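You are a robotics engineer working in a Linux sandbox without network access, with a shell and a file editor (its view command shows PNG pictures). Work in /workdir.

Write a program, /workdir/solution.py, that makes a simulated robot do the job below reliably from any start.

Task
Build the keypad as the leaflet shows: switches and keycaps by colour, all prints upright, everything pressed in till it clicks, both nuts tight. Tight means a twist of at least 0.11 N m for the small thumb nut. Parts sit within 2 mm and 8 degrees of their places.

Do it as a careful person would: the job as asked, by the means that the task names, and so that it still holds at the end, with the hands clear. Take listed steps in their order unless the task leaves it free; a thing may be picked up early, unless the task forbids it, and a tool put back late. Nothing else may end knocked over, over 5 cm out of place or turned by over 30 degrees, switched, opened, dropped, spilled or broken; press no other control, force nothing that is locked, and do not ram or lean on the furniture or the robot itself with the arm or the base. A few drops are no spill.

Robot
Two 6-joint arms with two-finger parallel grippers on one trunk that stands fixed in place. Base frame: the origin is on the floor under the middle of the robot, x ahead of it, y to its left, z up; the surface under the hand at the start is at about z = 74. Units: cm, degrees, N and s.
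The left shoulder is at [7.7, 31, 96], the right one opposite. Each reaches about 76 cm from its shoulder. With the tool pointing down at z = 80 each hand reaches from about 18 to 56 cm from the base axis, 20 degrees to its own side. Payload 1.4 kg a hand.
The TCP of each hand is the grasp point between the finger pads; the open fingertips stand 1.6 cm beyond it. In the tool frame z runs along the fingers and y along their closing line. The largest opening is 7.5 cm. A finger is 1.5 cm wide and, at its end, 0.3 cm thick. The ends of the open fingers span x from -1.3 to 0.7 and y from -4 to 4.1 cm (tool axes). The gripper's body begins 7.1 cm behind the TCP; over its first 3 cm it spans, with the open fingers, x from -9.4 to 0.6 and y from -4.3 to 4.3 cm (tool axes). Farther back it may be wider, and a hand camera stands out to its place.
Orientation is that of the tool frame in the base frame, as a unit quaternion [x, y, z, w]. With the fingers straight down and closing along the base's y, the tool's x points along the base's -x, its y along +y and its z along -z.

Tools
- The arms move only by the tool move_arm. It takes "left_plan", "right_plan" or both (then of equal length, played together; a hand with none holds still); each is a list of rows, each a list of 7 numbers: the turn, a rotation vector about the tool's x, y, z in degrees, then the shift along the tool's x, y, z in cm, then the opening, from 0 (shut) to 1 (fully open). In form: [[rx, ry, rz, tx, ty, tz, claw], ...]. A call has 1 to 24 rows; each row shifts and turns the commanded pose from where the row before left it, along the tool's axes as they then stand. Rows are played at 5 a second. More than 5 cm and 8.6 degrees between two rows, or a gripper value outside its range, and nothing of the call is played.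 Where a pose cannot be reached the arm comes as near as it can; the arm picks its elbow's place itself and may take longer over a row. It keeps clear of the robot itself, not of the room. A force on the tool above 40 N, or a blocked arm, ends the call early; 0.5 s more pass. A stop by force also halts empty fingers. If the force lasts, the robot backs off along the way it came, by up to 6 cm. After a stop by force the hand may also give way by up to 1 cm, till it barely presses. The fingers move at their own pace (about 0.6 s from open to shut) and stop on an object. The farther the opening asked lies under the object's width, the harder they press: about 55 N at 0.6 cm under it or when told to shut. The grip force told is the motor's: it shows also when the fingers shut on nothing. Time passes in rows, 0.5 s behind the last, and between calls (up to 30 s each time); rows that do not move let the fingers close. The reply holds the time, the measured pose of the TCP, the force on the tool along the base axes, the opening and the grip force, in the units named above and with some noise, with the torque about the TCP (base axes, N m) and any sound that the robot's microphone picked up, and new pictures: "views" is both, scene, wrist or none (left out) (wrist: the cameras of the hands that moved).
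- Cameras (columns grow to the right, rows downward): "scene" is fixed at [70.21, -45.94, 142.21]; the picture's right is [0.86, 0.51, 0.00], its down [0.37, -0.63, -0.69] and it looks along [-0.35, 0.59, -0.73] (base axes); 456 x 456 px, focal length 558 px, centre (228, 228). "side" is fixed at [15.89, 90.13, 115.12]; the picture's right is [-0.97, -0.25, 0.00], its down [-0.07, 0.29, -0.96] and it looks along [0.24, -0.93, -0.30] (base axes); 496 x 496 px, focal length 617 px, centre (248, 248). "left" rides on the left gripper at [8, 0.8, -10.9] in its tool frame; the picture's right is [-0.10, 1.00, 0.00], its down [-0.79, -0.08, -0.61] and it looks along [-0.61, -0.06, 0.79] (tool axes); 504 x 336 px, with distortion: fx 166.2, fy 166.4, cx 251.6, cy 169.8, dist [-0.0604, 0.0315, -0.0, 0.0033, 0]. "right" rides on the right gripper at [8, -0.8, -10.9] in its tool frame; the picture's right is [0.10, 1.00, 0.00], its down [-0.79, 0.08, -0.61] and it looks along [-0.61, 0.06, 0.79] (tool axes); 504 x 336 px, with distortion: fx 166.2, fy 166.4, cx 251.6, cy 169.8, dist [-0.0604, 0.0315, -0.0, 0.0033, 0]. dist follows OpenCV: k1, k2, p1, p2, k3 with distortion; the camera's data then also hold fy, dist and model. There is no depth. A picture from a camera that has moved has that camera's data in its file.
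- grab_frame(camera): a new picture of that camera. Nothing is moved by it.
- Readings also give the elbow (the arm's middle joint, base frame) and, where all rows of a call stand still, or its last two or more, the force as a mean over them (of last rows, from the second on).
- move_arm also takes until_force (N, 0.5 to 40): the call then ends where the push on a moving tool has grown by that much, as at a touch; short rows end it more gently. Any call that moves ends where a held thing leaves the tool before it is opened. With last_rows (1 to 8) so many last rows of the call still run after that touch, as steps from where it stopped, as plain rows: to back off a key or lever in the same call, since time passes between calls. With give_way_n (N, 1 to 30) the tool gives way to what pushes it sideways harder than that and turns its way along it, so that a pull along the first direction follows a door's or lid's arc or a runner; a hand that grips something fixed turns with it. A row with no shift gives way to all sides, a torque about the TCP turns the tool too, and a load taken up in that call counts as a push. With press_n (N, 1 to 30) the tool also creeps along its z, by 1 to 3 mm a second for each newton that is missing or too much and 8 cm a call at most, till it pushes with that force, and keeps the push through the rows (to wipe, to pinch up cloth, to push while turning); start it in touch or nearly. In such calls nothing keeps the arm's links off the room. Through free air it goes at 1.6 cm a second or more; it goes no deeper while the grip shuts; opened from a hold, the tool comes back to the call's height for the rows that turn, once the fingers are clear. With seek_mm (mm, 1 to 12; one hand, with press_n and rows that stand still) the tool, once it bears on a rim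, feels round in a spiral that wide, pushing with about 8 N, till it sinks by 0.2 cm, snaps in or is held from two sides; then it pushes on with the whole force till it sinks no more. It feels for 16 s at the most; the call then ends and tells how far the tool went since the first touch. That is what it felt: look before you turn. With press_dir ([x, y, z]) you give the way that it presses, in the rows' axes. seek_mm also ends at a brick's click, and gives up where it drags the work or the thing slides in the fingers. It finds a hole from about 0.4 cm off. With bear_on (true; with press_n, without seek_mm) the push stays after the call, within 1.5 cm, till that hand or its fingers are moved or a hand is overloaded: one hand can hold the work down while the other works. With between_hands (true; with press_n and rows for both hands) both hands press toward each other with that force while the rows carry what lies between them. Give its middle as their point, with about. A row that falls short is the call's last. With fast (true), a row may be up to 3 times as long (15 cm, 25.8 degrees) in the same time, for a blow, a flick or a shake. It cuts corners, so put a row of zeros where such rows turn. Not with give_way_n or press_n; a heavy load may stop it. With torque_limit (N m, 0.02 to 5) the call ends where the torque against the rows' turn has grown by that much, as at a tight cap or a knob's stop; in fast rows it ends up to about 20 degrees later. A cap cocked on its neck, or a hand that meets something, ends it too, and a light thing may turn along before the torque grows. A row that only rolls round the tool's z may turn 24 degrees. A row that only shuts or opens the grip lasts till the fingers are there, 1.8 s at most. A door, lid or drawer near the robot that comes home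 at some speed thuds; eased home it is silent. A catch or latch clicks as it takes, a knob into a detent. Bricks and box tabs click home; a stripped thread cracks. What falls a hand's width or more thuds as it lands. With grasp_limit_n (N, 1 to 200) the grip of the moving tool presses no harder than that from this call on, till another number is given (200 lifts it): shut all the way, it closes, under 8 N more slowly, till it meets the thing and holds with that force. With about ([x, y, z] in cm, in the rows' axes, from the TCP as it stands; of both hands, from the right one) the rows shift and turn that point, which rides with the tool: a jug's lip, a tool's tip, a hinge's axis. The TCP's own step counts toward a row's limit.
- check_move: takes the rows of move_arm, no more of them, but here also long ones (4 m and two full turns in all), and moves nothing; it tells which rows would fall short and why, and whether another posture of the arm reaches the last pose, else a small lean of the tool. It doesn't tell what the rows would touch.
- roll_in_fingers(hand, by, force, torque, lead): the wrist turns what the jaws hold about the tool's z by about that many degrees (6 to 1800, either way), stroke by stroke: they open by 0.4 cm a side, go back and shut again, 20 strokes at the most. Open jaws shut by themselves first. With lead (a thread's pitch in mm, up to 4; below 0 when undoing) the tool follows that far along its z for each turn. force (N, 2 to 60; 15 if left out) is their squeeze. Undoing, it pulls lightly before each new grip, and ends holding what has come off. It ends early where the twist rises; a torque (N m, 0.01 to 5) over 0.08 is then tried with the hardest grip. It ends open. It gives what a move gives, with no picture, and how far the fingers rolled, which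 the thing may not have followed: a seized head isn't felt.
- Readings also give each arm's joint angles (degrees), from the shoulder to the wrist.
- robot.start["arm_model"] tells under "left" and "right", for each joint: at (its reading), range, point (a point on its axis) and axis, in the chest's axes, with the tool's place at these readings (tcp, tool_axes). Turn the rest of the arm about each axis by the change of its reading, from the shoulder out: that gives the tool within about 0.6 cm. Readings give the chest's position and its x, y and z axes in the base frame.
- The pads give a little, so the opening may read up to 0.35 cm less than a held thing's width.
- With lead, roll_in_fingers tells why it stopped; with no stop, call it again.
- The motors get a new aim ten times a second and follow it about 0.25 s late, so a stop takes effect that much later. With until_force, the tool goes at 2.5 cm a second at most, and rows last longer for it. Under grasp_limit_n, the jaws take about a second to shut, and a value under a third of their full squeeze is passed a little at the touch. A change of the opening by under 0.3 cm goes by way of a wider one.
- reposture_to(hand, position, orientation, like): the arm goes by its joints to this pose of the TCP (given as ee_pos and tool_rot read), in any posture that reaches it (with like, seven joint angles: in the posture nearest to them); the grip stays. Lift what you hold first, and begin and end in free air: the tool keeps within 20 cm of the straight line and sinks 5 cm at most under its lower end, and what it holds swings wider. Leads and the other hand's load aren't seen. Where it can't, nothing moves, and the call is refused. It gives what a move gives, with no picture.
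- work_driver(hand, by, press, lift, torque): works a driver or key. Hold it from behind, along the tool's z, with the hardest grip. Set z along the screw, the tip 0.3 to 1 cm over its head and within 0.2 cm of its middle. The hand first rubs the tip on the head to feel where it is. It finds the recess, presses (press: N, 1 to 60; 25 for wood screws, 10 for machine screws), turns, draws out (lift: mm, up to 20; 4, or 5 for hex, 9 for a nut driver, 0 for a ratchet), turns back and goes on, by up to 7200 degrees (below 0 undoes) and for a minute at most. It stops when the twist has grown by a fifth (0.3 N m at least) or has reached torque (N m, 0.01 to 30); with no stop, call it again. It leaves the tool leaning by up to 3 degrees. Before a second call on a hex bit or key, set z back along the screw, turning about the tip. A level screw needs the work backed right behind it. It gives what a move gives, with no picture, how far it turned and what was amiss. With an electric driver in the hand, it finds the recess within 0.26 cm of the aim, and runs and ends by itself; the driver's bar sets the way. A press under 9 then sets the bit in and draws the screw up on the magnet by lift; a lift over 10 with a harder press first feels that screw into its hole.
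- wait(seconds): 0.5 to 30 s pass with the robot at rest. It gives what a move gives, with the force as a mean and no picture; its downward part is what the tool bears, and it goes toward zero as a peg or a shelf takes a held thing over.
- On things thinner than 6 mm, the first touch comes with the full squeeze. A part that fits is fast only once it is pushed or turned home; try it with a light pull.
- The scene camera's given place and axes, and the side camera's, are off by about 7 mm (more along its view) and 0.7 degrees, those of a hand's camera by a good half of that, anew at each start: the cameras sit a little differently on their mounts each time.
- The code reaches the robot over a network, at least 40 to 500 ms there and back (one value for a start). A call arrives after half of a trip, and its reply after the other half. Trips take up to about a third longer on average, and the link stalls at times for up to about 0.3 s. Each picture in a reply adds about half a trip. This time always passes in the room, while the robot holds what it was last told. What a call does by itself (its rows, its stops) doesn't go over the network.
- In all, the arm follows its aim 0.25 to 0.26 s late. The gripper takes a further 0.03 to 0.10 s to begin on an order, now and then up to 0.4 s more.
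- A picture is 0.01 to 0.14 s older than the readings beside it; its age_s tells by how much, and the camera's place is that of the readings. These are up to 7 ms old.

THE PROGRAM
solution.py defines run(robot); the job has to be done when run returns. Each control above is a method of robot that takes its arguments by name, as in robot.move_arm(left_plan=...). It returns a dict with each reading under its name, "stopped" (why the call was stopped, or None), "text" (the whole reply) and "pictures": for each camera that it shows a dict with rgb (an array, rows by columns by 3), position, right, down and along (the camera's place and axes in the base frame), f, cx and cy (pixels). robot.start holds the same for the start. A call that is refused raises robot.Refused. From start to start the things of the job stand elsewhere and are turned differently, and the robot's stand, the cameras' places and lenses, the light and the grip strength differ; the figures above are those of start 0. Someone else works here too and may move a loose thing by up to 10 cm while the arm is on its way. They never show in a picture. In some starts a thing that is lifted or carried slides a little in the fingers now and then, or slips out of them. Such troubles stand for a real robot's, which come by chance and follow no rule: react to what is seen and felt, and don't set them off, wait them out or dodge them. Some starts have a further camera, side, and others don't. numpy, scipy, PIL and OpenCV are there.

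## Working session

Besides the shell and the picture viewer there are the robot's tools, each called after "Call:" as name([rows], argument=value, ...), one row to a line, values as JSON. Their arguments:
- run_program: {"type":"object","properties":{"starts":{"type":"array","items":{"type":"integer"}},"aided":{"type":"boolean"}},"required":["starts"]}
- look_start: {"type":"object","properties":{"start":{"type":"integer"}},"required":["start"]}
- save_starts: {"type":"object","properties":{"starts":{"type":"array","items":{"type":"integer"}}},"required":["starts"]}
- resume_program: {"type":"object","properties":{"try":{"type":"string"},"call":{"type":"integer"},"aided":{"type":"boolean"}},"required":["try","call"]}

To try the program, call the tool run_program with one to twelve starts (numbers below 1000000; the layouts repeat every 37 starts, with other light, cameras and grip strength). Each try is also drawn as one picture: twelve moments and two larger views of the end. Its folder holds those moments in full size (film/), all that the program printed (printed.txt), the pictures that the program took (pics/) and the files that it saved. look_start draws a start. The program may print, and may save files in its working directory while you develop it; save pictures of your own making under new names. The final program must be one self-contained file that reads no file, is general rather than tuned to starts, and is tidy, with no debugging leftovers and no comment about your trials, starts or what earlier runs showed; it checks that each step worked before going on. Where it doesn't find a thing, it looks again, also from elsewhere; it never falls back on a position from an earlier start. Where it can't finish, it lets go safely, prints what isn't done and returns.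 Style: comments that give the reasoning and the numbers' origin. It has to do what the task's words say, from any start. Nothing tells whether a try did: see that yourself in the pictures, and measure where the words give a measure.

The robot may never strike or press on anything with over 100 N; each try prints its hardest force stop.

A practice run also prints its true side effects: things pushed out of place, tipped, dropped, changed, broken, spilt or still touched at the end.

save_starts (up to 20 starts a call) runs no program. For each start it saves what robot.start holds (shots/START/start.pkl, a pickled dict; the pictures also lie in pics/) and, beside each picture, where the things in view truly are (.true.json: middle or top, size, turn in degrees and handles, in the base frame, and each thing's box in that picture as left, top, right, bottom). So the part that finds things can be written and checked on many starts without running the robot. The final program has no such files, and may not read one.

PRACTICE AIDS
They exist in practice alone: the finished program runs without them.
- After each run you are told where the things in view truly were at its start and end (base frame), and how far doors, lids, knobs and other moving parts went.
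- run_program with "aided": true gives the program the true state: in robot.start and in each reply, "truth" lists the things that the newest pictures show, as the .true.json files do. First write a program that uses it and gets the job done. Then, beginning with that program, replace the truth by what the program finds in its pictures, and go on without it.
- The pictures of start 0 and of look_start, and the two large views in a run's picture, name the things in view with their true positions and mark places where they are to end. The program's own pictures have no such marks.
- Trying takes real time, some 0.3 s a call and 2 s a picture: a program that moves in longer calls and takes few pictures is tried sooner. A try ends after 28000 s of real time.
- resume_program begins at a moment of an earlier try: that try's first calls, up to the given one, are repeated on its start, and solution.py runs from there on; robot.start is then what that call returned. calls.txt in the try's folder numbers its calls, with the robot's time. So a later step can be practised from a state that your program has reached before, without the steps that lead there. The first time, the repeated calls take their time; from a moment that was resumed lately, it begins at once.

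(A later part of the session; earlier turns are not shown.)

Call:
run_program(starts=[2,3,4,5,6,11,12,13,16,22,24,34], aided=true)

```text
start 2: the program crashed; ended at 221 s after 148 calls; force stops 0; side effects: none; picture: runs/024_start2/film.png
truly, at the start (base frame, cm): keypad base middle [35.3, 6.0, 75.7], turned -90.0 degrees; keypad circuit board middle [19.6, 17.1, 76.2], turned -89.0 degrees; switch plate middle [43.7, 16.3, 74.2], turned -94.0 degrees; small thumb nut middle [50.9, 26.8, 74.5], turned 78.0 degrees; black knob middle [53.9, 18.8, 74.7], turned -100.0 degrees; small thumb nut middle [52.6, -2.1, 74.5], turned -26.0 degrees; black knob middle [50.0, -13.5, 74.7], turned 55.0 degrees; blue display module middle [42.9, -0.9, 74.6], turned -70.0 degrees; purple controller module middle [54.3, 5.3, 74.8], turned 126.0 degrees; blue key switch middle [36.7, 24.8, 74.8], turned -91.0 degrees; blue keycap middle [47.6, -4.6, 74.5], turned 133.0 degrees; green key switch middle [27.7, 15.8, 74.8], turned 6.0 degrees; green keycap middle [43.3, 4.4, 74.5], turned -109.0 degrees; yellow key switch middle [35.5, 28.8, 74.8], turned -73.0 degrees; yellow keycap middle [29.2, -4.1, 74.5], turned 91.0 degrees; orange key switch middle [28.8, 9.0, 74.8], turned 168.0 degrees
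truly, at the end (base frame, cm): keypad base middle [35.3, 6.0, 75.7], turned -90.0 degrees; keypad circuit board middle [35.2, 6.0, 76.8], turned -90.0 degrees; switch plate middle [35.3, 6.0, 76.2], turned -90.0 degrees; small thumb nut middle [50.9, 26.8, 74.5], turned 78.0 degrees; black knob middle [53.9, 18.8, 74.7], turned -100.0 degrees; small thumb nut middle [33.8, 13.4, 77.4], turned -55.0 degrees; black knob middle [50.0, -13.5, 74.7], turned 55.0 degrees; blue display module middle [42.9, -0.9, 74.6], turned -70.0 degrees; purple controller module middle [54.3, 5.3, 74.8], turned 126.0 degrees; blue key switch middle [36.7, 24.8, 74.8], turned -91.0 degrees; blue keycap middle [47.6, -4.6, 74.5], turned 133.0 degrees; green key switch middle [27.7, 15.8, 74.8], turned 6.0 degrees; green keycap middle [43.3, 4.4, 74.5], turned -109.0 degrees; yellow key switch middle [35.5, 28.8, 74.8], turned -73.0 degrees; yellow keycap middle [29.2, -4.1, 74.5], turned 91.0 degrees; orange key switch middle [28.8, 9.0, 74.8], turned 168.0 degrees
Traceback (most recent call last):
  File "solution.py", line 1957, in run
    job.build()
    ~~~~~~~~~^^
  File "solution.py", line 1606, in build
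    self.attempt(kind, colour, place)
    ~~~~~~~~~~~~^^^^^^^^^^^^^^^^^^^^^
  File "solution.py", line 1613, in attempt
    self.screw(place)
    ~~~~~~~~~~^^^^^^^
  File "solution.py", line 1897, in screw
    grasps, turned = self.stroke(self.pad.pose * seat), 0
                     ~~~~~~~~~~~^^^^^^^^^^^^^^^^^^^^^^
  File "solution.py", line 1886, in stroke
    rows += [list(row)] * fine
            ~~~~~~~~~~~~^~~~~~
TypeError: can't multiply sequence by non-int of type 'numpy.bool'

start 3: the program crashed; ended at 174 s after 113 calls; force stops 0; side effects: none; picture: runs/024_start3/film.png
truly, at the start (base frame, cm): keypad base middle [36.0, -7.2, 75.7], turned -90.0 degrees; keypad circuit board middle [22.5, -8.4, 76.2], turned 77.0 degrees; switch plate middle [34.5, -22.6, 75.2], turned -166.0 degrees; small thumb nut middle [50.1, 5.7, 74.5], turned -74.0 degrees; black knob middle [42.8, -1.2, 74.7], turned -151.0 degrees; small thumb nut middle [64.8, -27.2, 74.5], turned 117.0 degrees; black knob middle [43.4, -8.4, 74.7], turned -8.0 degrees; blue display module middle [29.9, -11.1, 74.6], turned -87.0 degrees; purple controller module middle [52.0, -14.0, 74.8], turned -48.0 degrees; blue key switch middle [33.6, 14.2, 74.8], turned -89.0 degrees; blue keycap middle [43.9, -17.2, 74.5], turned -88.0 degrees; green key switch middle [29.9, -4.8, 74.8], turned -158.0 degrees; green keycap middle [48.7, -20.5, 74.5], turned -79.0 degrees; yellow key switch middle [51.9, -0.9, 74.8], turned -127.0 degrees; yellow keycap middle [32.6, -22.0, 74.5], turned -98.0 degrees; orange key switch middle [37.2, 7.9, 74.8], turned -57.0 degrees
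truly, at the end (base frame, cm): keypad base middle [36.0, -7.2, 75.7], turned -90.0 degrees; keypad circuit board middle [36.0, -7.2, 76.8], turned -90.0 degrees; switch plate middle [35.9, -7.2, 76.2], turned -90.0 degrees; small thumb nut middle [34.5, 0.2, 77.4], turned -45.0 degrees; black knob middle [42.8, -1.2, 74.7], turned -151.0 degrees; small thumb nut middle [64.8, -27.2, 74.5], turned 117.0 degrees; black knob middle [43.4, -8.4, 74.7], turned -8.0 degrees; blue display module middle [29.9, -11.1, 74.6], turned -87.0 degrees; purple controller module middle [52.0, -14.0, 74.8], turned -48.0 degrees; blue key switch middle [33.6, 14.2, 74.8], turned -89.0 degrees; blue keycap middle [43.9, -17.2, 74.5], turned -88.0 degrees; green key switch middle [29.9, -4.8, 74.8], turned -158.0 degrees; green keycap middle [48.7, -20.5, 74.5], turned -79.0 degrees; yellow key switch middle [51.9, -0.9, 74.8], turned -127.0 degrees; yellow keycap middle [32.6, -22.0, 74.5], turned -98.0 degrees; orange key switch middle [37.2, 7.9, 74.8], turned -57.0 degrees
Traceback (most recent call last):
  File "solution.py", line 1957, in run
    job.build()
    ~~~~~~~~~^^
  File "solution.py", line 1606, in build
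    self.attempt(kind, colour, place)
    ~~~~~~~~~~~~^^^^^^^^^^^^^^^^^^^^^
  File "solution.py", line 1613, in attempt
    self.screw(place)
    ~~~~~~~~~~^^^^^^^
  File "solution.py", line 1897, in screw
    grasps, turned = self.stroke(self.pad.pose * seat), 0
                     ~~~~~~~~~~~^^^^^^^^^^^^^^^^^^^^^^
  File "solution.py", line 1886, in stroke
    rows += [list(row)] * fine
            ~~~~~~~~~~~~^~~~~~
TypeError: can't multiply sequence by non-int of type 'numpy.bool'

start 4: the program crashed; ended at 271 s after 143 calls; force stops 0; side effects: none; picture: runs/024_start4/film.png
truly, at the start (base frame, cm): keypad base middle [41.6, 3.8, 75.7], turned -87.0 degrees; keypad circuit board middle [57.4, 1.6, 76.0], turned 87.0 degrees; switch plate middle [24.7, -10.6, 75.3], turned -91.0 degrees; small thumb nut middle [50.8, 10.9, 74.5], turned -19.0 degrees; black knob middle [61.4, 18.8, 74.7], turned -22.0 degrees; small thumb nut middle [59.7, -14.8, 74.5], turned -49.0 degrees; black knob middle [61.2, 0.6, 74.7], turned -165.0 degrees; blue display module middle [50.4, 0.3, 74.6], turned -96.0 degrees; purple controller module middle [55.0, 5.7, 74.8], turned -177.0 degrees; blue key switch middle [35.9, 25.4, 74.8], turned 163.0 degrees; blue keycap middle [47.6, 6.3, 74.5], turned 114.0 degrees; green key switch middle [34.8, 16.1, 74.8], turned -128.0 degrees; green keycap middle [41.9, -12.1, 74.5], turned -65.0 degrees; yellow key switch middle [49.0, 22.3, 74.8], turned -115.0 degrees; yellow keycap middle [33.5, 3.5, 74.5], turned -87.0 degrees; orange key switch middle [35.6, 12.4, 74.8], turned 171.0 degrees
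truly, at the end (base frame, cm): keypad base middle [41.6, 3.8, 75.7], turned -87.0 degrees; keypad circuit board middle [41.5, 3.9, 76.8], turned -87.0 degrees; switch plate middle [41.5, 3.9, 76.2], turned -87.0 degrees; small thumb nut middle [39.7, 11.2, 77.4], turned -20.0 degrees; black knob middle [61.4, 18.8, 74.7], turned -22.0 degrees; small thumb nut middle [59.7, -14.8, 74.5], turned -49.0 degrees; black knob middle [61.2, 0.6, 74.7], turned -165.0 degrees; blue display module middle [50.4, 0.3, 74.6], turned -96.0 degrees; purple controller module middle [54.9, 5.7, 74.8], turned -178.0 degrees; blue key switch middle [35.9, 25.4, 74.8], turned 163.0 degrees; blue keycap middle [47.6, 6.3, 74.5], turned 114.0 degrees; green key switch middle [34.8, 16.1, 74.8], turned -128.0 degrees; green keycap middle [41.9, -12.1, 74.5], turned -65.0 degrees; yellow key switch middle [49.0, 22.3, 74.8], turned -115.0 degrees; yellow keycap middle [33.5, 3.5, 74.5], turned -87.0 degrees; orange key switch middle [35.6, 12.4, 74.8], turned 171.0 degrees
Traceback (most recent call last):
  File "solution.py", line 1957, in run
    job.build()
    ~~~~~~~~~^^
  File "solution.py", line 1606, in build
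    self.attempt(kind, colour, place)
    ~~~~~~~~~~~~^^^^^^^^^^^^^^^^^^^^^
  File "solution.py", line 1613, in attempt
    self.screw(place)
    ~~~~~~~~~~^^^^^^^
  File "solution.py", line 1897, in screw
    grasps, turned = self.stroke(self.pad.pose * seat), 0
                     ~~~~~~~~~~~^^^^^^^^^^^^^^^^^^^^^^
  File "solution.py", line 1886, in stroke
    rows += [list(row)] * fine
            ~~~~~~~~~~~~^~~~~~
TypeError: can't multiply sequence by non-int of type 'numpy.bool'

start 5: the program crashed; ended at 206 s after 116 calls; force stops 0; side effects: none; picture: runs/024_start5/film.png
truly, at the start (base frame, cm): keypad base middle [52.1, 9.0, 75.7], turned -91.0 degrees; keypad circuit board middle [38.9, 16.5, 76.2], turned -77.0 degrees; switch plate middle [40.9, -8.5, 75.3], turned -178.0 degrees; small thumb nut middle [58.6, 19.6, 74.5], turned 0.0 degrees; black knob middle [46.3, 6.7, 74.7], turned -105.0 degrees; small thumb nut middle [66.1, -11.1, 74.5], turned -99.0 degrees; black knob middle [37.3, -15.5, 74.7], turned -11.0 degrees; blue display module middle [67.4, 22.6, 74.6], turned -56.0 degrees; purple controller module middle [33.6, 28.8, 74.8], turned -21.0 degrees; blue key switch middle [46.4, 14.3, 74.8], turned 129.0 degrees; blue keycap middle [58.9, -0.9, 74.5], turned 65.0 degrees; green key switch middle [47.5, 24.9, 74.8], turned -77.0 degrees; green keycap middle [51.8, -4.6, 74.5], turned 2.0 degrees; yellow key switch middle [62.9, 20.3, 74.8], turned -24.0 degrees; yellow keycap middle [47.0, -2.8, 74.5], turned -169.0 degrees; orange key switch middle [51.6, 24.6, 74.8], turned -69.0 degrees
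truly, at the end (base frame, cm): keypad base middle [52.1, 9.0, 75.7], turned -91.0 degrees; keypad circuit board middle [52.0, 9.1, 76.8], turned -91.0 degrees; switch plate middle [52.0, 9.1, 76.2], turned -91.0 degrees; small thumb nut middle [50.8, 16.4, 77.4], turned 171.0 degrees; black knob middle [46.3, 6.7, 74.7], turned -105.0 degrees; small thumb nut middle [66.1, -11.1, 74.5], turned -99.0 degrees; black knob middle [37.3, -15.5, 74.7], turned -11.0 degrees; blue display module middle [67.4, 22.6, 74.6], turned -56.0 degrees; purple controller module middle [33.6, 28.8, 74.8], turned -21.0 degrees; blue key switch middle [46.4, 14.3, 74.8], turned 129.0 degrees; blue keycap middle [58.9, -0.9, 74.5], turned 65.0 degrees; green key switch middle [47.5, 24.9, 74.8], turned -77.0 degrees; green keycap middle [51.8, -4.6, 74.5], turned 2.0 degrees; yellow key switch middle [62.9, 20.3, 74.8], turned -24.0 degrees; yellow keycap middle [47.0, -2.8, 74.5], turned -169.0 degrees; orange key switch middle [51.6, 24.6, 74.8], turned -69.0 degrees
Traceback (most recent call last):
  File "solution.py", line 1957, in run
    job.build()
    ~~~~~~~~~^^
  File "solution.py", line 1606, in build
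    self.attempt(kind, colour, place)
    ~~~~~~~~~~~~^^^^^^^^^^^^^^^^^^^^^
  File "solution.py", line 1613, in attempt
    self.screw(place)
    ~~~~~~~~~~^^^^^^^
  File "solution.py", line 1897, in screw
    grasps, turned = self.stroke(self.pad.pose * seat), 0
                     ~~~~~~~~~~~^^^^^^^^^^^^^^^^^^^^^^
  File "solution.py", line 1886, in stroke
    rows += [list(row)] * fine
            ~~~~~~~~~~~~^~~~~~
TypeError: can't multiply sequence by non-int of type 'numpy.bool'

start 6: the program crashed; ended at 237 s after 131 calls; force stops 0; side effects: none; picture: runs/024_start6/film.png
truly, at the start (base frame, cm): keypad base middle [46.5, -8.2, 75.7], turned -93.0 degrees; keypad circuit board middle [30.4, 3.8, 76.2], turned -82.0 degrees; switch plate middle [57.0, -14.8, 74.2], turned -102.0 degrees; small thumb nut middle [55.5, 6.4, 74.5], turned 151.0 degrees; black knob middle [59.4, 7.6, 74.7], turned -158.0 degrees; small thumb nut middle [54.4, -26.2, 74.5], turned 27.0 degrees; black knob middle [45.4, 3.9, 74.7], turned 113.0 degrees; blue display module middle [61.1, -28.1, 74.6], turned -10.0 degrees; purple controller module middle [55.2, 1.6, 74.8], turned -30.0 degrees; blue key switch middle [48.2, 11.9, 74.8], turned 10.0 degrees; blue keycap middle [62.7, -15.4, 74.5], turned -100.0 degrees; green key switch middle [37.4, -1.4, 74.8], turned 173.0 degrees; green keycap middle [40.2, -11.3, 74.5], turned -109.0 degrees; yellow key switch middle [58.5, 11.5, 74.8], turned -78.0 degrees; yellow keycap middle [46.9, -21.3, 74.5], turned -106.0 degrees; orange key switch middle [40.4, 2.2, 74.8], turned -78.0 degrees
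truly, at the end (base frame, cm): keypad base middle [46.5, -8.2, 75.7], turned -93.0 degrees; keypad circuit board middle [46.4, -8.2, 76.8], turned -93.0 degrees; switch plate middle [46.4, -8.2, 76.2], turned -93.0 degrees; small thumb nut middle [55.5, 6.4, 74.5], turned 151.0 degrees; black knob middle [59.4, 7.6, 74.7], turned -158.0 degrees; small thumb nut middle [45.3, -0.7, 77.4], turned 142.0 degrees; black knob middle [45.4, 3.9, 74.7], turned 113.0 degrees; blue display module middle [61.1, -28.1, 74.6], turned -10.0 degrees; purple controller module middle [55.2, 1.6, 74.8], turned -30.0 degrees; blue key switch middle [48.2, 11.9, 74.8], turned 10.0 degrees; blue keycap middle [62.7, -15.4, 74.5], turned -100.0 degrees; green key switch middle [37.4, -1.4, 74.8], turned 173.0 degrees; green keycap middle [40.2, -11.3, 74.5], turned -109.0 degrees; yellow key switch middle [58.5, 11.5, 74.8], turned -78.0 degrees; yellow keycap middle [46.9, -21.3, 74.5], turned -106.0 degrees; orange key switch middle [40.4, 2.2, 74.8], turned -78.0 degrees
Traceback (most recent call last):
  File "solution.py", line 1957, in run
    job.build()
    ~~~~~~~~~^^
  File "solution.py", line 1606, in build
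    self.attempt(kind, colour, place)
    ~~~~~~~~~~~~^^^^^^^^^^^^^^^^^^^^^
  File "solution.py", line 1613, in attempt
    self.screw(place)
    ~~~~~~~~~~^^^^^^^
  File "solution.py", line 1897, in screw
    grasps, turned = self.stroke(self.pad.pose * seat), 0
                     ~~~~~~~~~~~^^^^^^^^^^^^^^^^^^^^^^
  File "solution.py", line 1886, in stroke
    rows += [list(row)] * fine
            ~~~~~~~~~~~~^~~~~~
TypeError: can't multiply sequence by non-int of type 'numpy.bool'

start 11: the program crashed; ended at 282 s after 145 calls; force stops 0; side effects: none; picture: runs/024_start11/film.png
truly, at the start (base frame, cm): keypad base middle [38.3, 9.2, 75.7], turned -74.0 degrees; keypad circuit board middle [26.3, 10.7, 76.3], turned 102.0 degrees; switch plate middle [30.0, -11.3, 75.2], turned -7.0 degrees; small thumb nut middle [59.1, 14.0, 74.5], turned -169.0 degrees; black knob middle [49.1, 23.8, 74.7], turned 171.0 degrees; small thumb nut middle [52.3, -6.3, 74.5], turned 115.0 degrees; black knob middle [51.8, 16.9, 74.7], turned 38.0 degrees; blue display module middle [53.1, 1.9, 74.6], turned -148.0 degrees; purple controller module middle [49.8, 8.2, 74.8], turned -91.0 degrees; blue key switch middle [38.2, 28.8, 74.8], turned -70.0 degrees; blue keycap middle [42.2, -9.2, 74.5], turned -101.0 degrees; green key switch middle [44.0, 24.9, 74.8], turned -101.0 degrees; green keycap middle [48.3, -4.5, 74.5], turned -61.0 degrees; yellow key switch middle [58.3, 24.1, 74.8], turned -151.0 degrees; yellow keycap middle [36.9, -4.9, 74.5], turned -88.0 degrees; orange key switch middle [43.0, 21.4, 74.8], turned -96.0 degrees
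truly, at the end (base frame, cm): keypad base middle [38.3, 9.2, 75.7], turned -74.0 degrees; keypad circuit board middle [38.2, 9.2, 76.8], turned -74.0 degrees; switch plate middle [38.3, 9.2, 76.2], turned -74.0 degrees; small thumb nut middle [34.8, 15.9, 77.4], turned 129.0 degrees; black knob middle [49.1, 23.8, 74.7], turned 171.0 degrees; small thumb nut middle [52.3, -6.3, 74.5], turned 115.0 degrees; black knob middle [51.8, 16.9, 74.7], turned 38.0 degrees; blue display module middle [53.1, 1.9, 74.6], turned -148.0 degrees; purple controller module middle [49.8, 8.2, 74.8], turned -91.0 degrees; blue key switch middle [38.2, 28.8, 74.8], turned -70.0 degrees; blue keycap middle [42.2, -9.2, 74.5], turned -101.0 degrees; green key switch middle [44.0, 24.9, 74.8], turned -101.0 degrees; green keycap middle [48.3, -4.5, 74.5], turned -61.0 degrees; yellow key switch middle [58.3, 24.1, 74.8], turned -151.0 degrees; yellow keycap middle [36.9, -4.9, 74.5], turned -88.0 degrees; orange key switch middle [43.0, 21.4, 74.8], turned -96.0 degrees
Traceback (most recent call last):
  File "solution.py", line 1957, in run
    job.build()
    ~~~~~~~~~^^
  File "solution.py", line 1606, in build
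    self.attempt(kind, colour, place)
    ~~~~~~~~~~~~^^^^^^^^^^^^^^^^^^^^^
  File "solution.py", line 1613, in attempt
    self.screw(place)
    ~~~~~~~~~~^^^^^^^
  File "solution.py", line 1897, in screw
    grasps, turned = self.stroke(self.pad.pose * seat), 0
                     ~~~~~~~~~~~^^^^^^^^^^^^^^^^^^^^^^
  File "solution.py", line 1886, in stroke
    rows += [list(row)] * fine
            ~~~~~~~~~~~~^~~~~~
TypeError: can't multiply sequence by non-int of type 'numpy.bool'

start 12: the program crashed; ended at 263 s after 171 calls; force stops 0; side effects: none; picture: runs/024_start12/film.png
truly, at the start (base frame, cm): keypad base middle [45.1, -6.7, 75.7], turned 178.0 degrees; keypad circuit board middle [27.5, 6.9, 76.2], turned -80.0 degrees; switch plate middle [24.4, -11.8, 75.2], turned 91.0 degrees; small thumb nut middle [47.2, 7.8, 74.5], turned -65.0 degrees; black knob middle [37.2, 8.2, 74.7], turned 24.0 degrees; small thumb nut middle [58.9, -18.8, 74.5], turned 135.0 degrees; black knob middle [54.7, -15.1, 74.7], turned -85.0 degrees; blue display module middle [57.5, 4.6, 74.6], turned 97.0 degrees; purple controller module middle [29.5, 19.1, 74.8], turned -173.0 degrees; blue key switch middle [53.9, 10.1, 74.8], turned -45.0 degrees; blue keycap middle [50.3, -17.2, 74.5], turned -88.0 degrees; green key switch middle [38.7, 2.4, 74.8], turned -107.0 degrees; green keycap middle [42.3, -13.1, 74.5], turned -52.0 degrees; yellow key switch middle [41.4, 7.8, 74.8], turned -105.0 degrees; yellow keycap middle [33.5, -11.8, 74.5], turned -11.0 degrees; orange key switch middle [48.3, 14.4, 74.8], turned -108.0 degrees
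truly, at the end (base frame, cm): keypad base middle [45.1, -6.7, 75.7], turned 177.0 degrees; keypad circuit board middle [45.0, -6.7, 76.8], turned 177.0 degrees; switch plate middle [45.0, -6.6, 76.2], turned 177.0 degrees; small thumb nut middle [52.5, -5.5, 77.4], turned -97.0 degrees; black knob middle [37.2, 8.2, 74.7], turned 24.0 degrees; small thumb nut middle [58.9, -18.8, 74.5], turned 135.0 degrees; black knob middle [54.7, -15.1, 74.7], turned -85.0 degrees; blue display module middle [57.5, 4.6, 74.6], turned 97.0 degrees; purple controller module middle [29.5, 19.1, 74.8], turned -173.0 degrees; blue key switch middle [53.9, 10.1, 74.8], turned -45.0 degrees; blue keycap middle [50.3, -17.2, 74.5], turned -88.0 degrees; green key switch middle [38.7, 2.4, 74.8], turned -107.0 degrees; green keycap middle [42.3, -13.1, 74.5], turned -52.0 degrees; yellow key switch middle [41.4, 7.8, 74.8], turned -105.0 degrees; yellow keycap middle [33.5, -11.8, 74.5], turned -11.0 degrees; orange key switch middle [48.3, 14.4, 74.8], turned -108.0 degrees
Traceback (most recent call last):
  File "solution.py", line 1957, in run
    job.build()
    ~~~~~~~~~^^
  File "solution.py", line 1606, in build
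    self.attempt(kind, colour, place)
    ~~~~~~~~~~~~^^^^^^^^^^^^^^^^^^^^^
  File "solution.py", line 1613, in attempt
    self.screw(place)
    ~~~~~~~~~~^^^^^^^
  File "solution.py", line 1897, in screw
    grasps, turned = self.stroke(self.pad.pose * seat), 0
                     ~~~~~~~~~~~^^^^^^^^^^^^^^^^^^^^^^
  File "solution.py", line 1886, in stroke
    rows += [list(row)] * fine
            ~~~~~~~~~~~~^~~~~~
TypeError: can't multiply sequence by non-int of type 'numpy.bool'

start 13: the program crashed; ended at 217 s after 134 calls; force stops 0; side effects: none; picture: runs/024_start13/film.png
truly, at the start (base frame, cm): keypad base middle [33.6, 9.6, 75.7], turned -98.0 degrees; keypad circuit board middle [20.5, 20.4, 76.2], turned -103.0 degrees; switch plate middle [33.4, -6.9, 75.3], turned -10.0 degrees; small thumb nut middle [45.2, 21.5, 74.5], turned 68.0 degrees; black knob middle [42.6, 8.1, 74.7], turned -117.0 degrees; small thumb nut middle [50.8, -4.0, 74.5], turned 96.0 degrees; black knob middle [47.2, 14.6, 74.7], turned -116.0 degrees; blue display module middle [50.1, 4.8, 74.6], turned -176.0 degrees; purple controller module middle [48.8, 27.0, 74.8], turned 179.0 degrees; blue key switch middle [40.3, 26.7, 74.8], turned 118.0 degrees; blue keycap middle [50.2, 0.2, 74.5], turned -171.0 degrees; green key switch middle [28.2, 21.6, 74.8], turned -112.0 degrees; green keycap middle [32.8, -9.2, 74.5], turned -74.0 degrees; yellow key switch middle [40.4, 20.4, 74.8], turned -112.0 degrees; yellow keycap middle [33.0, -4.3, 74.5], turned 51.0 degrees; orange key switch middle [34.8, 21.4, 74.8], turned -116.0 degrees
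truly, at the end (base frame, cm): keypad base middle [33.6, 9.6, 75.7], turned -98.0 degrees; keypad circuit board middle [33.6, 9.6, 76.8], turned -98.0 degrees; switch plate middle [33.6, 9.6, 76.2], turned -98.0 degrees; small thumb nut middle [33.1, 17.1, 77.4], turned -86.0 degrees; black knob middle [42.6, 8.1, 74.7], turned -117.0 degrees; small thumb nut middle [50.8, -4.0, 74.5], turned 96.0 degrees; black knob middle [47.2, 14.6, 74.7], turned -116.0 degrees; blue display module middle [50.1, 4.8, 74.6], turned -176.0 degrees; purple controller module middle [48.8, 27.0, 74.8], turned 179.0 degrees; blue key switch middle [40.3, 26.7, 74.8], turned 118.0 degrees; blue keycap middle [50.2, 0.2, 74.5], turned -171.0 degrees; green key switch middle [28.2, 21.6, 74.8], turned -112.0 degrees; green keycap middle [32.8, -9.1, 74.5], turned -74.0 degrees; yellow key switch middle [40.4, 20.4, 74.8], turned -112.0 degrees; yellow keycap middle [33.0, -4.3, 74.5], turned 51.0 degrees; orange key switch middle [34.8, 21.4, 74.8], turned -116.0 degrees
Traceback (most recent call last):
  File "solution.py", line 1957, in run
    job.build()
    ~~~~~~~~~^^
  File "solution.py", line 1606, in build
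    self.attempt(kind, colour, place)
    ~~~~~~~~~~~~^^^^^^^^^^^^^^^^^^^^^
  File "solution.py", line 1613, in attempt
    self.screw(place)
    ~~~~~~~~~~^^^^^^^
  File "solution.py", line 1897, in screw
    grasps, turned = self.stroke(self.pad.pose * seat), 0
                     ~~~~~~~~~~~^^^^^^^^^^^^^^^^^^^^^^
  File "solution.py", line 1886, in stroke
    rows += [list(row)] * fine
            ~~~~~~~~~~~~^~~~~~
TypeError: can't multiply sequence by non-int of type 'numpy.bool'

start 16: the program crashed; ended at 398 s after 234 calls; force stops 0; side effects: none; picture: runs/024_start16/film.png
truly, at the start (base frame, cm): keypad base middle [37.2, 12.2, 75.7], turned -87.0 degrees; keypad circuit board middle [23.1, 25.8, 76.2], turned -91.0 degrees; switch plate middle [24.2, -2.1, 75.2], turned 88.0 degrees; small thumb nut middle [41.8, 30.5, 74.5], turned 53.0 degrees; black knob middle [50.8, 30.3, 74.7], turned 25.0 degrees; small thumb nut middle [46.1, -6.2, 74.5], turned -139.0 degrees; black knob middle [26.3, 11.3, 74.7], turned 103.0 degrees; blue display module middle [50.3, 6.1, 74.6], turned -163.0 degrees; purple controller module middle [51.4, 15.4, 74.8], turned -9.0 degrees; blue key switch middle [37.4, 33.7, 74.8], turned 3.0 degrees; blue keycap middle [43.9, 11.2, 74.5], turned 104.0 degrees; green key switch middle [29.7, 22.5, 74.8], turned 171.0 degrees; green keycap middle [43.2, 0.7, 74.5], turned -86.0 degrees; yellow key switch middle [53.5, 25.2, 74.8], turned -175.0 degrees; yellow keycap middle [36.3, 0.5, 74.5], turned -96.0 degrees; orange key switch middle [29.9, 27.4, 74.8], turned -32.0 degrees
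truly, at the end (base frame, cm): keypad base middle [37.2, 12.2, 75.7], turned -87.0 degrees; keypad circuit board middle [37.1, 12.3, 76.8], turned -87.0 degrees; switch plate middle [37.1, 12.3, 76.2], turned -87.0 degrees; small thumb nut middle [35.2, 19.5, 77.4], turned -64.0 degrees; black knob middle [50.8, 30.3, 74.7], turned 25.0 degrees; small thumb nut middle [46.1, -6.2, 74.5], turned -139.0 degrees; black knob middle [26.3, 11.3, 74.7], turned 103.0 degrees; blue display module middle [50.3, 6.1, 74.6], turned -163.0 degrees; purple controller module middle [51.4, 15.4, 74.8], turned -9.0 degrees; blue key switch middle [37.4, 33.7, 74.8], turned 3.0 degrees; blue keycap middle [43.9, 11.2, 74.5], turned 104.0 degrees; green key switch middle [29.7, 22.5, 74.8], turned 171.0 degrees; green keycap middle [43.2, 0.7, 74.5], turned -86.0 degrees; yellow key switch middle [53.5, 25.2, 74.8], turned -175.0 degrees; yellow keycap middle [36.3, 0.5, 74.5], turned -96.0 degrees; orange key switch middle [29.9, 27.4, 74.8], turned -32.0 degrees
Traceback (most recent call last):
  File "solution.py", line 1957, in run
    job.build()
    ~~~~~~~~~^^
  File "solution.py", line 1606, in build
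    self.attempt(kind, colour, place)
    ~~~~~~~~~~~~^^^^^^^^^^^^^^^^^^^^^
  File "solution.py", line 1613, in attempt
    self.screw(place)
    ~~~~~~~~~~^^^^^^^
  File "solution.py", line 1897, in screw
    grasps, turned = self.stroke(self.pad.pose * seat), 0
                     ~~~~~~~~~~~^^^^^^^^^^^^^^^^^^^^^^
  File "solution.py", line 1886, in stroke
    rows += [list(row)] * fine
            ~~~~~~~~~~~~^~~~~~
TypeError: can't multiply sequence by non-int of type 'numpy.bool'

start 22: the program ran to its end; ended at 141 s after 47 calls; force stops 0; side effects: none; picture: runs/024_start22/film.png
truly, at the start (base frame, cm): keypad base middle [36.0, 12.8, 75.7], turned -90.0 degrees; keypad circuit board middle [19.6, 23.8, 75.8], turned 103.0 degrees; switch plate middle [25.2, -1.2, 75.2], turned -105.0 degrees; small thumb nut middle [50.0, 25.1, 74.5], turned 36.0 degrees; black knob middle [50.4, 19.6, 74.7], turned 19.0 degrees; small thumb nut middle [59.2, -6.2, 74.5], turned -93.0 degrees; black knob middle [50.7, -6.1, 74.7], turned 173.0 degrees; blue display module middle [50.0, 10.9, 74.6], turned 140.0 degrees; purple controller module middle [42.6, 11.3, 74.8], turned -96.0 degrees; blue key switch middle [37.1, 29.5, 74.8], turned 152.0 degrees; blue keycap middle [47.5, 0.3, 74.5], turned 84.0 degrees; green key switch middle [29.9, 24.8, 74.8], turned -81.0 degrees; green keycap middle [39.5, 0.1, 74.5], turned -40.0 degrees; yellow key switch middle [35.7, 34.8, 74.8], turned -38.0 degrees; yellow keycap middle [32.9, 0.8, 74.5], turned -79.0 degrees; orange key switch middle [30.3, 20.3, 74.8], turned -22.0 degrees
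truly, at the end (base frame, cm): keypad base middle [36.0, 12.8, 75.7], turned -90.0 degrees; keypad circuit board middle [19.6, 23.8, 75.8], turned 103.0 degrees; switch plate middle [25.2, -1.2, 75.2], turned -105.0 degrees; small thumb nut middle [50.0, 25.1, 74.5], turned 36.0 degrees; black knob middle [50.4, 19.6, 74.7], turned 19.0 degrees; small thumb nut middle [59.2, -6.2, 74.5], turned -93.0 degrees; black knob middle [50.7, -6.1, 74.7], turned 173.0 degrees; blue display module middle [50.0, 10.9, 74.6], turned 140.0 degrees; purple controller module middle [42.6, 11.3, 74.8], turned -96.0 degrees; blue key switch middle [37.1, 29.5, 74.8], turned 152.0 degrees; blue keycap middle [47.5, 0.3, 74.5], turned 84.0 degrees; green key switch middle [29.9, 24.8, 74.8], turned -81.0 degrees; green keycap middle [39.5, 0.1, 74.5], turned -40.0 degrees; yellow key switch middle [35.7, 34.8, 74.8], turned -38.0 degrees; yellow keycap middle [32.9, 0.8, 74.5], turned -79.0 degrees; orange key switch middle [30.3, 20.3, 74.8], turned -22.0 degrees
GAVE UP board green
Not finished: the green board would not go in: no hand can bring the board to its place. Still to do: green board, white plate, brass nut, brass nut, navy display, purple controller, blue switch, green switch, yellow switch, orange switch, red switch, white switch, blue cap, green cap, yellow cap, orange cap, red cap, white cap, black knob, black knob

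start 24: the program crashed; ended at 337 s after 214 calls; force stops 0; side effects: none; picture: runs/024_start24/film.png
truly, at the start (base frame, cm): keypad base middle [36.0, -2.2, 75.7], turned -90.0 degrees; keypad circuit board middle [20.6, -0.4, 76.2], turned 117.0 degrees; switch plate middle [42.9, -18.1, 75.1], turned 170.0 degrees; small thumb nut middle [42.0, 16.9, 74.5], turned -145.0 degrees; black knob middle [42.8, 4.6, 74.7], turned -126.0 degrees; small thumb nut middle [46.1, -17.3, 74.6], turned -101.0 degrees; black knob middle [48.8, 17.0, 74.7], turned -76.0 degrees; blue display module middle [43.5, -0.8, 74.6], turned 121.0 degrees; purple controller module middle [51.7, -6.0, 74.8], turned -177.0 degrees; blue key switch middle [30.5, 18.5, 74.8], turned -2.0 degrees; blue keycap middle [42.4, -10.9, 74.5], turned 118.0 degrees; green key switch middle [37.6, 16.1, 74.8], turned -45.0 degrees; green keycap middle [30.3, -16.2, 74.5], turned -59.0 degrees; yellow key switch middle [37.0, 19.9, 74.8], turned 143.0 degrees; yellow keycap middle [27.3, -0.9, 74.5], turned 70.0 degrees; orange key switch middle [47.2, 4.8, 74.8], turned 35.0 degrees
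truly, at the end (base frame, cm): keypad base middle [40.2, -1.5, 75.7], turned -61.0 degrees; keypad circuit board middle [40.1, -1.4, 76.8], turned -61.0 degrees; switch plate middle [40.1, -1.5, 76.2], turned -61.0 degrees; small thumb nut middle [35.3, 4.3, 77.4], turned 148.0 degrees; black knob middle [42.8, 4.6, 74.7], turned -126.0 degrees; small thumb nut middle [46.1, -17.2, 74.5], turned -102.0 degrees; black knob middle [48.8, 17.0, 74.7], turned -76.0 degrees; blue display module middle [44.0, -0.6, 74.6], turned 119.0 degrees; purple controller module middle [51.7, -6.0, 74.8], turned -177.0 degrees; blue key switch middle [30.5, 18.5, 74.8], turned -2.0 degrees; blue keycap middle [45.0, -10.9, 74.5], turned 55.0 degrees; green key switch middle [37.6, 16.1, 74.8], turned -45.0 degrees; green keycap middle [29.0, -16.2, 74.5], turned -80.0 degrees; yellow key switch middle [37.0, 19.9, 74.8], turned 143.0 degrees; yellow keycap middle [27.3, -0.9, 74.5], turned 70.0 degrees; orange key switch middle [47.2, 4.8, 74.8], turned 35.0 degrees
Traceback (most recent call last):
  File "solution.py", line 1957, in run
    job.build()
    ~~~~~~~~~^^
  File "solution.py", line 1606, in build
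    self.attempt(kind, colour, place)
    ~~~~~~~~~~~~^^^^^^^^^^^^^^^^^^^^^
  File "solution.py", line 1613, in attempt
    self.screw(place)
    ~~~~~~~~~~^^^^^^^
  File "solution.py", line 1897, in screw
    grasps, turned = self.stroke(self.pad.pose * seat), 0
                     ~~~~~~~~~~~^^^^^^^^^^^^^^^^^^^^^^
  File "solution.py", line 1886, in stroke
    rows += [list(row)] * fine
            ~~~~~~~~~~~~^~~~~~
TypeError: can't multiply sequence by non-int of type 'numpy.bool'

start 34: the program crashed; ended at 495 s after 265 calls; force stops 0; side effects: none; picture: runs/024_start34/film.png
truly, at the start (base frame, cm): keypad base middle [44.8, -1.2, 75.7], turned 105.0 degrees; keypad circuit board middle [57.0, 1.2, 75.0], turned -86.0 degrees; switch plate middle [32.4, -12.1, 75.4], turned -85.0 degrees; small thumb nut middle [55.9, 16.1, 74.5], turned -53.0 degrees; black knob middle [28.8, -0.7, 74.7], turned -6.0 degrees; small thumb nut middle [52.6, -24.2, 74.5], turned -141.0 degrees; black knob middle [60.8, -23.3, 74.7], turned 2.0 degrees; blue display module middle [63.5, 4.5, 74.6], turned 71.0 degrees; purple controller module middle [63.2, 19.7, 74.8], turned 20.0 degrees; blue key switch middle [38.7, 19.8, 74.8], turned -99.0 degrees; blue keycap middle [57.9, -16.8, 74.5], turned 89.0 degrees; green key switch middle [33.6, -0.9, 74.8], turned -80.0 degrees; green keycap middle [56.4, -11.9, 74.5], turned -66.0 degrees; yellow key switch middle [51.0, 12.9, 74.8], turned -80.0 degrees; yellow keycap middle [50.7, -15.8, 74.5], turned -2.0 degrees; orange key switch middle [45.6, 12.9, 74.8], turned 34.0 degrees
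truly, at the end (base frame, cm): keypad base middle [44.8, -1.2, 75.7], turned 105.0 degrees; keypad circuit board middle [44.8, -1.2, 76.8], turned 105.0 degrees; switch plate middle [44.8, -1.3, 76.2], turned 105.0 degrees; small thumb nut middle [55.9, 16.1, 74.5], turned -53.0 degrees; black knob middle [28.8, -0.7, 74.7], turned -6.0 degrees; small thumb nut middle [48.1, -8.0, 77.4], turned -38.0 degrees; black knob middle [60.8, -23.3, 74.7], turned 2.0 degrees; blue display module middle [63.5, 4.5, 74.6], turned 71.0 degrees; purple controller module middle [63.2, 19.7, 74.8], turned 20.0 degrees; blue key switch middle [38.7, 19.8, 74.8], turned -99.0 degrees; blue keycap middle [57.9, -16.8, 74.5], turned 89.0 degrees; green key switch middle [33.6, -0.9, 74.8], turned -80.0 degrees; green keycap middle [56.4, -11.9, 74.5], turned -66.0 degrees; yellow key switch middle [51.0, 12.9, 74.8], turned -80.0 degrees; yellow keycap middle [50.7, -15.8, 74.5], turned -2.0 degrees; orange key switch middle [45.6, 12.9, 74.8], turned 34.0 degrees
Traceback (most recent call last):
  File "solution.py", line 1957, in run
    job.build()
    ~~~~~~~~~^^
  File "solution.py", line 1606, in build
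    self.attempt(kind, colour, place)
    ~~~~~~~~~~~~^^^^^^^^^^^^^^^^^^^^^
  File "solution.py", line 1613, in attempt
    self.screw(place)
    ~~~~~~~~~~^^^^^^^
  File "solution.py", line 1897, in screw
    grasps, turned = self.stroke(self.pad.pose * seat), 0
                     ~~~~~~~~~~~^^^^^^^^^^^^^^^^^^^^^^
  File "solution.py", line 1886, in stroke
    rows += [list(row)] * fine
            ~~~~~~~~~~~~^~~~~~
TypeError: can't multiply sequence by non-int of type 'numpy.bool'
```

```bash
cd /workdir; python tools/rep.py 024; echo; cut -c1-200 runs/024_start24/log.txt | head -90
```

```text
2 BoL4v PlL5 NuR3  [n 144 t 217 real 334 cpu 40]
3 BoR1 PlR1 NuL5  [n 109 t 169 real 247 cpu 22]
4 BoL3v PlL1 NuL3  [n 139 t 265 real 361 cpu 36]
5 BoL2 PlL1 NuL1!T(the nut is not where it was)  [n 112 t 200 real 252 cpu 22]
6 BoR1 PlR9 NuR1  [n 127 t 231 real 313 cpu 22]
11 BoL1v PlL1 NuL1v  [n 141 t 276 real 387 cpu 42]
12 BoR13 PlL1v NuR5  [n 167 t 258 real 339 cpu 29]
13 BoL3v PlL1 NuL1  [n 130 t 212 real 308 cpu 28]
16 BoL27v PlL15v NuL2  [n 230 t 392 real 511 cpu 40]
22 !T(the board is not where it was)s!T(no hand can bring the board to its place)!T(no hand can bring the board to its place)!T(no hand can bring the board to its place)!T(no hand can bring the board to its place)!T(no hand can bring the board to its place)!T(no hand can bring the board to its place)!T(no hand can bring the board to its place)GAVEUP:board green  [n 46 t 108 real 244 cpu 87]
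24 BoR17!T(the keypad is not where it was)vs!T(the board is not where it was)sv PlR7!T(the plate is not where it was) NuL1  [n 210 t 333 real 485 cpu 70]
34 BoL1v PlR1 NuR64!T(the nut finds no hole)v  [n 261 t 489 real 670 cpu 36]

mount left 1.00
mount right 1.00
  adopt plate [41.01 -20.16 74.77 yaw 166.5 tilt 8.0]
  adopt board [19.55 -1.15 75.26 yaw 114.3 tilt 4.8]
  adopt base [34.90 -3.90 74.12 yaw -92.9 tilt 0.5]
  adopt nut [41.98 14.96 74.00 yaw 0.0 tilt 0.0] 0.67
  adopt white switch [45.67 9.03 74.00 yaw 47.4 tilt 0.0] 0.44
  missing [('nut', 'brass')]
PART board [19.90 -1.28 75.19 yaw 114.5 tilt 4.8] votes [0.] [n 33 t 53 real 74 cpu 12]
  plan board cost 9.56 right 180 -16 (-4, 0, 0) direct
  lowered 0 [ 0.16 -0.53  0.06] [0.16 0.19 0.09]
  lowered 1 [ 0.14 -0.33 -0.07] [0.16 0.05 0.03]
  grip 5.48  off [-0.01  0.18 -0.03] F [-0.8  0.6  1.5]
  in hand  0.74 0.74 119 [ 0.35 -0.25 -0.15] [ 0.08 -0.01  0.08]
  pad [35.30 -3.90 74.04 yaw -92.0 tilt 0.1] (0.54, 60) slip [-0.41 -0.07  0.08] [0.08 0.01 0.05] [n 48 t 100 real 165 cpu 30]
  in hand  0.32 0.35 51 [-0.69  1.45 -0.19] [ 0.01  0.01 -0.01]
   ref aim [-0.35  0.01] at [ 3.07  0.06 -0.41] F 0.50 
   tap aim [0. 0.] at [ 0.77  0.06 -0.01] F 2.60 
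   tap aim [0. 0.] at [ 0.48  0.14 -0.03] F 1.10 
   tap aim [0. 0.] at [ 0.29  0.   -0.09] F 3.10 
   tap aim [0. 0.] at [ 0.2   0.07 -0.07] F 3.20 
   tap aim [0. 0.] at [ 0.01 -0.05 -0.11] F 3.00 
   tap aim [-0.02  0.05] at [ 0.07 -0.09 -0.06] F 4.90 
   tap aim [-0.02  0.05] at [-0.03 -0.04 -0.06] F 3.80 
   tap aim [0.   0.08] at [-0.    0.1  -0.05] F 2.50 
   tap aim [-0.1   0.03] at [-0.07  0.07 -0.05] F 2.00 
   tap aim [0.08 0.05] at [-0.04  0.05 -0.06] F 2.90 
   tap aim [0.1  0.05] at [ 0.12  0.14 -0.07] F 3.20 
   tap aim [-0.12 -0.08] at [-0.07 -0.09 -0.11] F 1.80 
  pad [35.28 -3.92 74.04 yaw -92.1 tilt 0.1] (0.14, 15) slip [-0.19 -0.01  0.15] [ 0.04  0.01 -0.01] [n 70 t 133 real 208 cpu 31]
  TROUBLE the keypad is not where it was [n 70 t 133 real 208 cpu 31]
  set down [55.59 -23.08 74.84 yaw 90.0 tilt 0.9] [n 74 t 140 real 217 cpu 31]
  search base None [35.28 -3.92 74.04] 0
  adopt base [39.35 -3.55 74.09 yaw -64.8 tilt 0.2]
PART board [55.25 -23.24 74.02 yaw 88.0 tilt 0.5] votes [0.] [n 83 t 151 real 230 cpu 32]
  plan board cost 7.58 right 0 0 (-6.0, 1.5, 0) ('via', '[39.35 -3.55 75.67 yaw 25.2 tilt 0.0]', 'right', 0, 8, 4)
  NOT THERE board [55.27 -23.26 74.02 yaw 88.0 tilt 0.5] {'plate': (0.99, 275), 'board': (0.19, 23), 'base': (0.0, 0)}
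  adopt board None
  TROUBLE the board is not where it was [n 89 t 168 real 264 cpu 45]
  search board green [ 55.27 -23.26  74.02] 0
  adopt board [52.49 -28.17 73.95 yaw 88.4 tilt 0.7]
PART board [52.49 -28.17 73.95 yaw 88.4 tilt 0.7] votes [0.] [n 95 t 176 real 273 cpu 46]
  plan board cost 7.78 right 270 16 (6.0, 1.5, 0) ('via', '[39.44 -3.43 75.67 yaw -154.6 tilt 0.3]', 'right', 180, 0, 4)
  lowered 0 [ 0.22 -0.66  0.01] [ 0.3 -0.   0.2]
  lowered 1 [-0.11  0.05  0.1 ] [0.02 0.04 0.07]
  grip 0.61  off [-0.05  0.04 -0.07] F [ 0.3 -0.6  0. ]
  in hand  0.74 0.73 132 [-0.26  0.89 -0.78] [-0.15 -0.02  0.12]
  set down [39.32 -3.66 75.77 yaw -154.8 tilt 0.2] [n 113 t 206 real 318 cpu 58]
PART board [39.32 -3.66 75.67 yaw -154.8 tilt 0.0] votes [0.] [n 116 t 209 real 322 cpu 58]
  plan board cost 2.18 right 180 0 (4, 0, 0) direct
  lowered 0 [ 0.43 -0.59  0.06] [0.29 0.19 0.26]
  lowered 1 [0.05 0.27 0.04] [-0.14 -0.08 -0.06]
  grip 5.48  off [ 0.17 -0.01  0.07] F [0.5 0.  0.7]
  in hand  0.87 0.53 93 [-0.91  0.95  0.23] [-0.12 -0.   -0.18]
  pad [39.41 -3.47 74.02 yaw -64.6 tilt 0.2] (0.71, 83) slip [-0.2  -0.11  0.04] [-0.02 -0.06 -0.  ] [n 131 t 229 real 347 cpu 61]
  in hand  0.93 0.93 99 [ 0.06  0.22 -0.06] [ 0.01 -0.01  0.01]
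   ref aim [-0.32 -0.15] at [-0.37 -0.13  0.02] F 2.60 
   tap aim [0. 0.] at [ 0.03  0.02 -0.02] F 3.80 
   tap aim [-0.05 -0.02] at [0.12 0.07 0.04] F 4.60 
   tap aim [-0.05 -0.02] at [0.05 0.1  0.02] F 4.00 
   tap aim [-0.05 -0.05] at [ 0.01 -0.04  0.02] F 3.50 
   tap aim [-0.1  0. ] at [-0.06 -0.05 -0.69] F 0.70 
   press short 0.28 F [-0.2  0.9  6.9] 
  IN board right residual [-0.06  0.09 -0.32] [-0.05 -0.09  0.32] [n 144 t 248 real 371 cpu 61]
  level [133, 133, 133] 0.92 [-0.02 -0.06  0.12 -0.03 -0.07  0.12]
  TRUTH [('keypad circuit board', [-0.1, -0.0], 1.8, 0, 0)] base [40.2 -1.5] -61
PART plate [41.28 -20.12 74.86 yaw 166.7 tilt 7.8] votes [0.] [n 149 t 253 real 379 cpu 61]
  plan plate cost 1.60 right 180 0 (4, 0, 0) direct
  NOT THERE plate [41.27 -20.13 74.86 yaw 166.7 tilt 7.8] {'plate': (0.13, 46), 'base': (0.7, 198)}
  adopt plate [37.46 -17.84 74.59 yaw -178.0 tilt 4.6]
  TROUBLE the plate is not where it was [n 153 t 259 real 387 cpu 64]
PART plate [37.46 -17.84 74.59 yaw -178.0 tilt 4.6] votes [0.] [n 154 t 261 real 388 cpu 64]
  plan plate cost 2.77 right 180 8 (4, 0, 0) direct
  lowered 0 [-0.12 -0.04  0.05] [ 0.17  0.06 -0.05]
  grip 5.50  off [-0.16  0.06  0.08] F [-0.7 -0.6  1. ]
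  in hand  0.94 0.93 244 [ 0.61 -0.06 -0.77] [ 0.01  0.05 -0.07]
  pad [39.30 -3.48 74.03 yaw -64.3 tilt 0.3] (0.75, 157) slip [-0.11 -0.09 -0.1 ] [-0.05 -0.06 -0.04] [n 166 t 276 real 407 cpu 67]
  in hand  0.60 0.42 157 [0.51 0.02 0.03] [-0.01 -0.01  0.  ]
   ref aim [-0.32 -0.15] at [-0.28 -0.02  0.02] F 2.60 
   tap aim [0. 0.] at [-0.1  -0.05 -0.03] F 3.80 
   tap aim [0.03 0.03] at [-0.1  -0.05 -0.01] F 3.60 
   tap aim [0.03 0.03] at [-0.09 -0.06 -0.02] F 3.10 
   tap aim [0.05 0.03] at [-0.11 -0.01 -0.04] F 3.30 
   tap aim [0.05 0.03] at [-0.06 -0.08 -0.06] F 3.20 
   tap aim [0.05 0.03] at [-0.02 -0.05 -0.03] F 3.10 
   tap aim [0.05 0.05] at [ 0.05 -0.06 -0.75] F 0.00 
   press short -0.17 F [0.6 0.3 5.1] 
  IN plate right residual [0.15 0.   0.13] [ 0.13 -0.01 -0.15] [n 181 t 298 real 434 cpu 67]
  level [306, 305, 303] 0.94 [ 0.1   0.05 -0.   -0.04 -0.02 -0.01]
  TRUTH [('switch plate', [-0.0, -0.1], 2.0, 0, 0)] base [40.2 -1.5] -61
```

```bash
cd /workdir; cut -c1-200 runs/024_start22/log.txt | head -20; cut -c1-330 runs/024_start22/texts.txt | head -8
```

```text
mount left 1.00
mount right 0.98
  adopt plate [24.93 -0.98 75.07 yaw -103.8 tilt 6.6]
  adopt board [19.26 24.31 74.95 yaw 103.5 tilt 17.4]
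  adopt base [35.63 13.40 74.10 yaw -89.1 tilt 0.1]
  missing [('cap', 'white')]
PART board [19.52 24.40 74.89 yaw 103.8 tilt 18.0] votes [0.] [n 33 t 67 real 95 cpu 12]
  plan board cost 25.98 left 270 -16 (-6.0, 1.5, 0) ('via', '[35.87 13.58 75.71 yaw 0.9 tilt 0.2]', 'left', 0, 0, 4)
  NOT THERE board [19.49 24.37 74.89 yaw 103.8 tilt 18.0] {'plate': (0.12, 44), 'board': (0.01, 1), 'base': (0.9, 69)}
  adopt board None
  TROUBLE the board is not where it was [n 40 t 98 real 162 cpu 24]
  search board green [19.49 24.37 74.89] 0
  adopt board [19.50 24.37 74.90 yaw 103.9 tilt 19.0]
PART board [19.50 24.37 74.90 yaw 103.9 tilt 19.0] votes [0.] [n 46 t 108 real 171 cpu 26]
  TROUBLE no hand can bring the board to its place [n 46 t 108 real 180 cpu 34]
PART board [19.50 24.37 74.90 yaw 103.9 tilt 19.0] votes [0.] [n 46 t 108 real 180 cpu 34]
  TROUBLE no hand can bring the board to its place [n 46 t 108 real 190 cpu 43]
PART board [19.50 24.37 74.90 yaw 103.9 tilt 19.0] votes [0.] [n 46 t 108 real 190 cpu 43]
  TROUBLE no hand can bring the board to its place [n 46 t 108 real 202 cpu 52]
PART board [19.50 24.37 74.90 yaw 103.9 tilt 19.0] votes [0.] [n 46 t 108 real 202 cpu 52]cut: runs/024_start22/texts.txt: No such file or directory
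```

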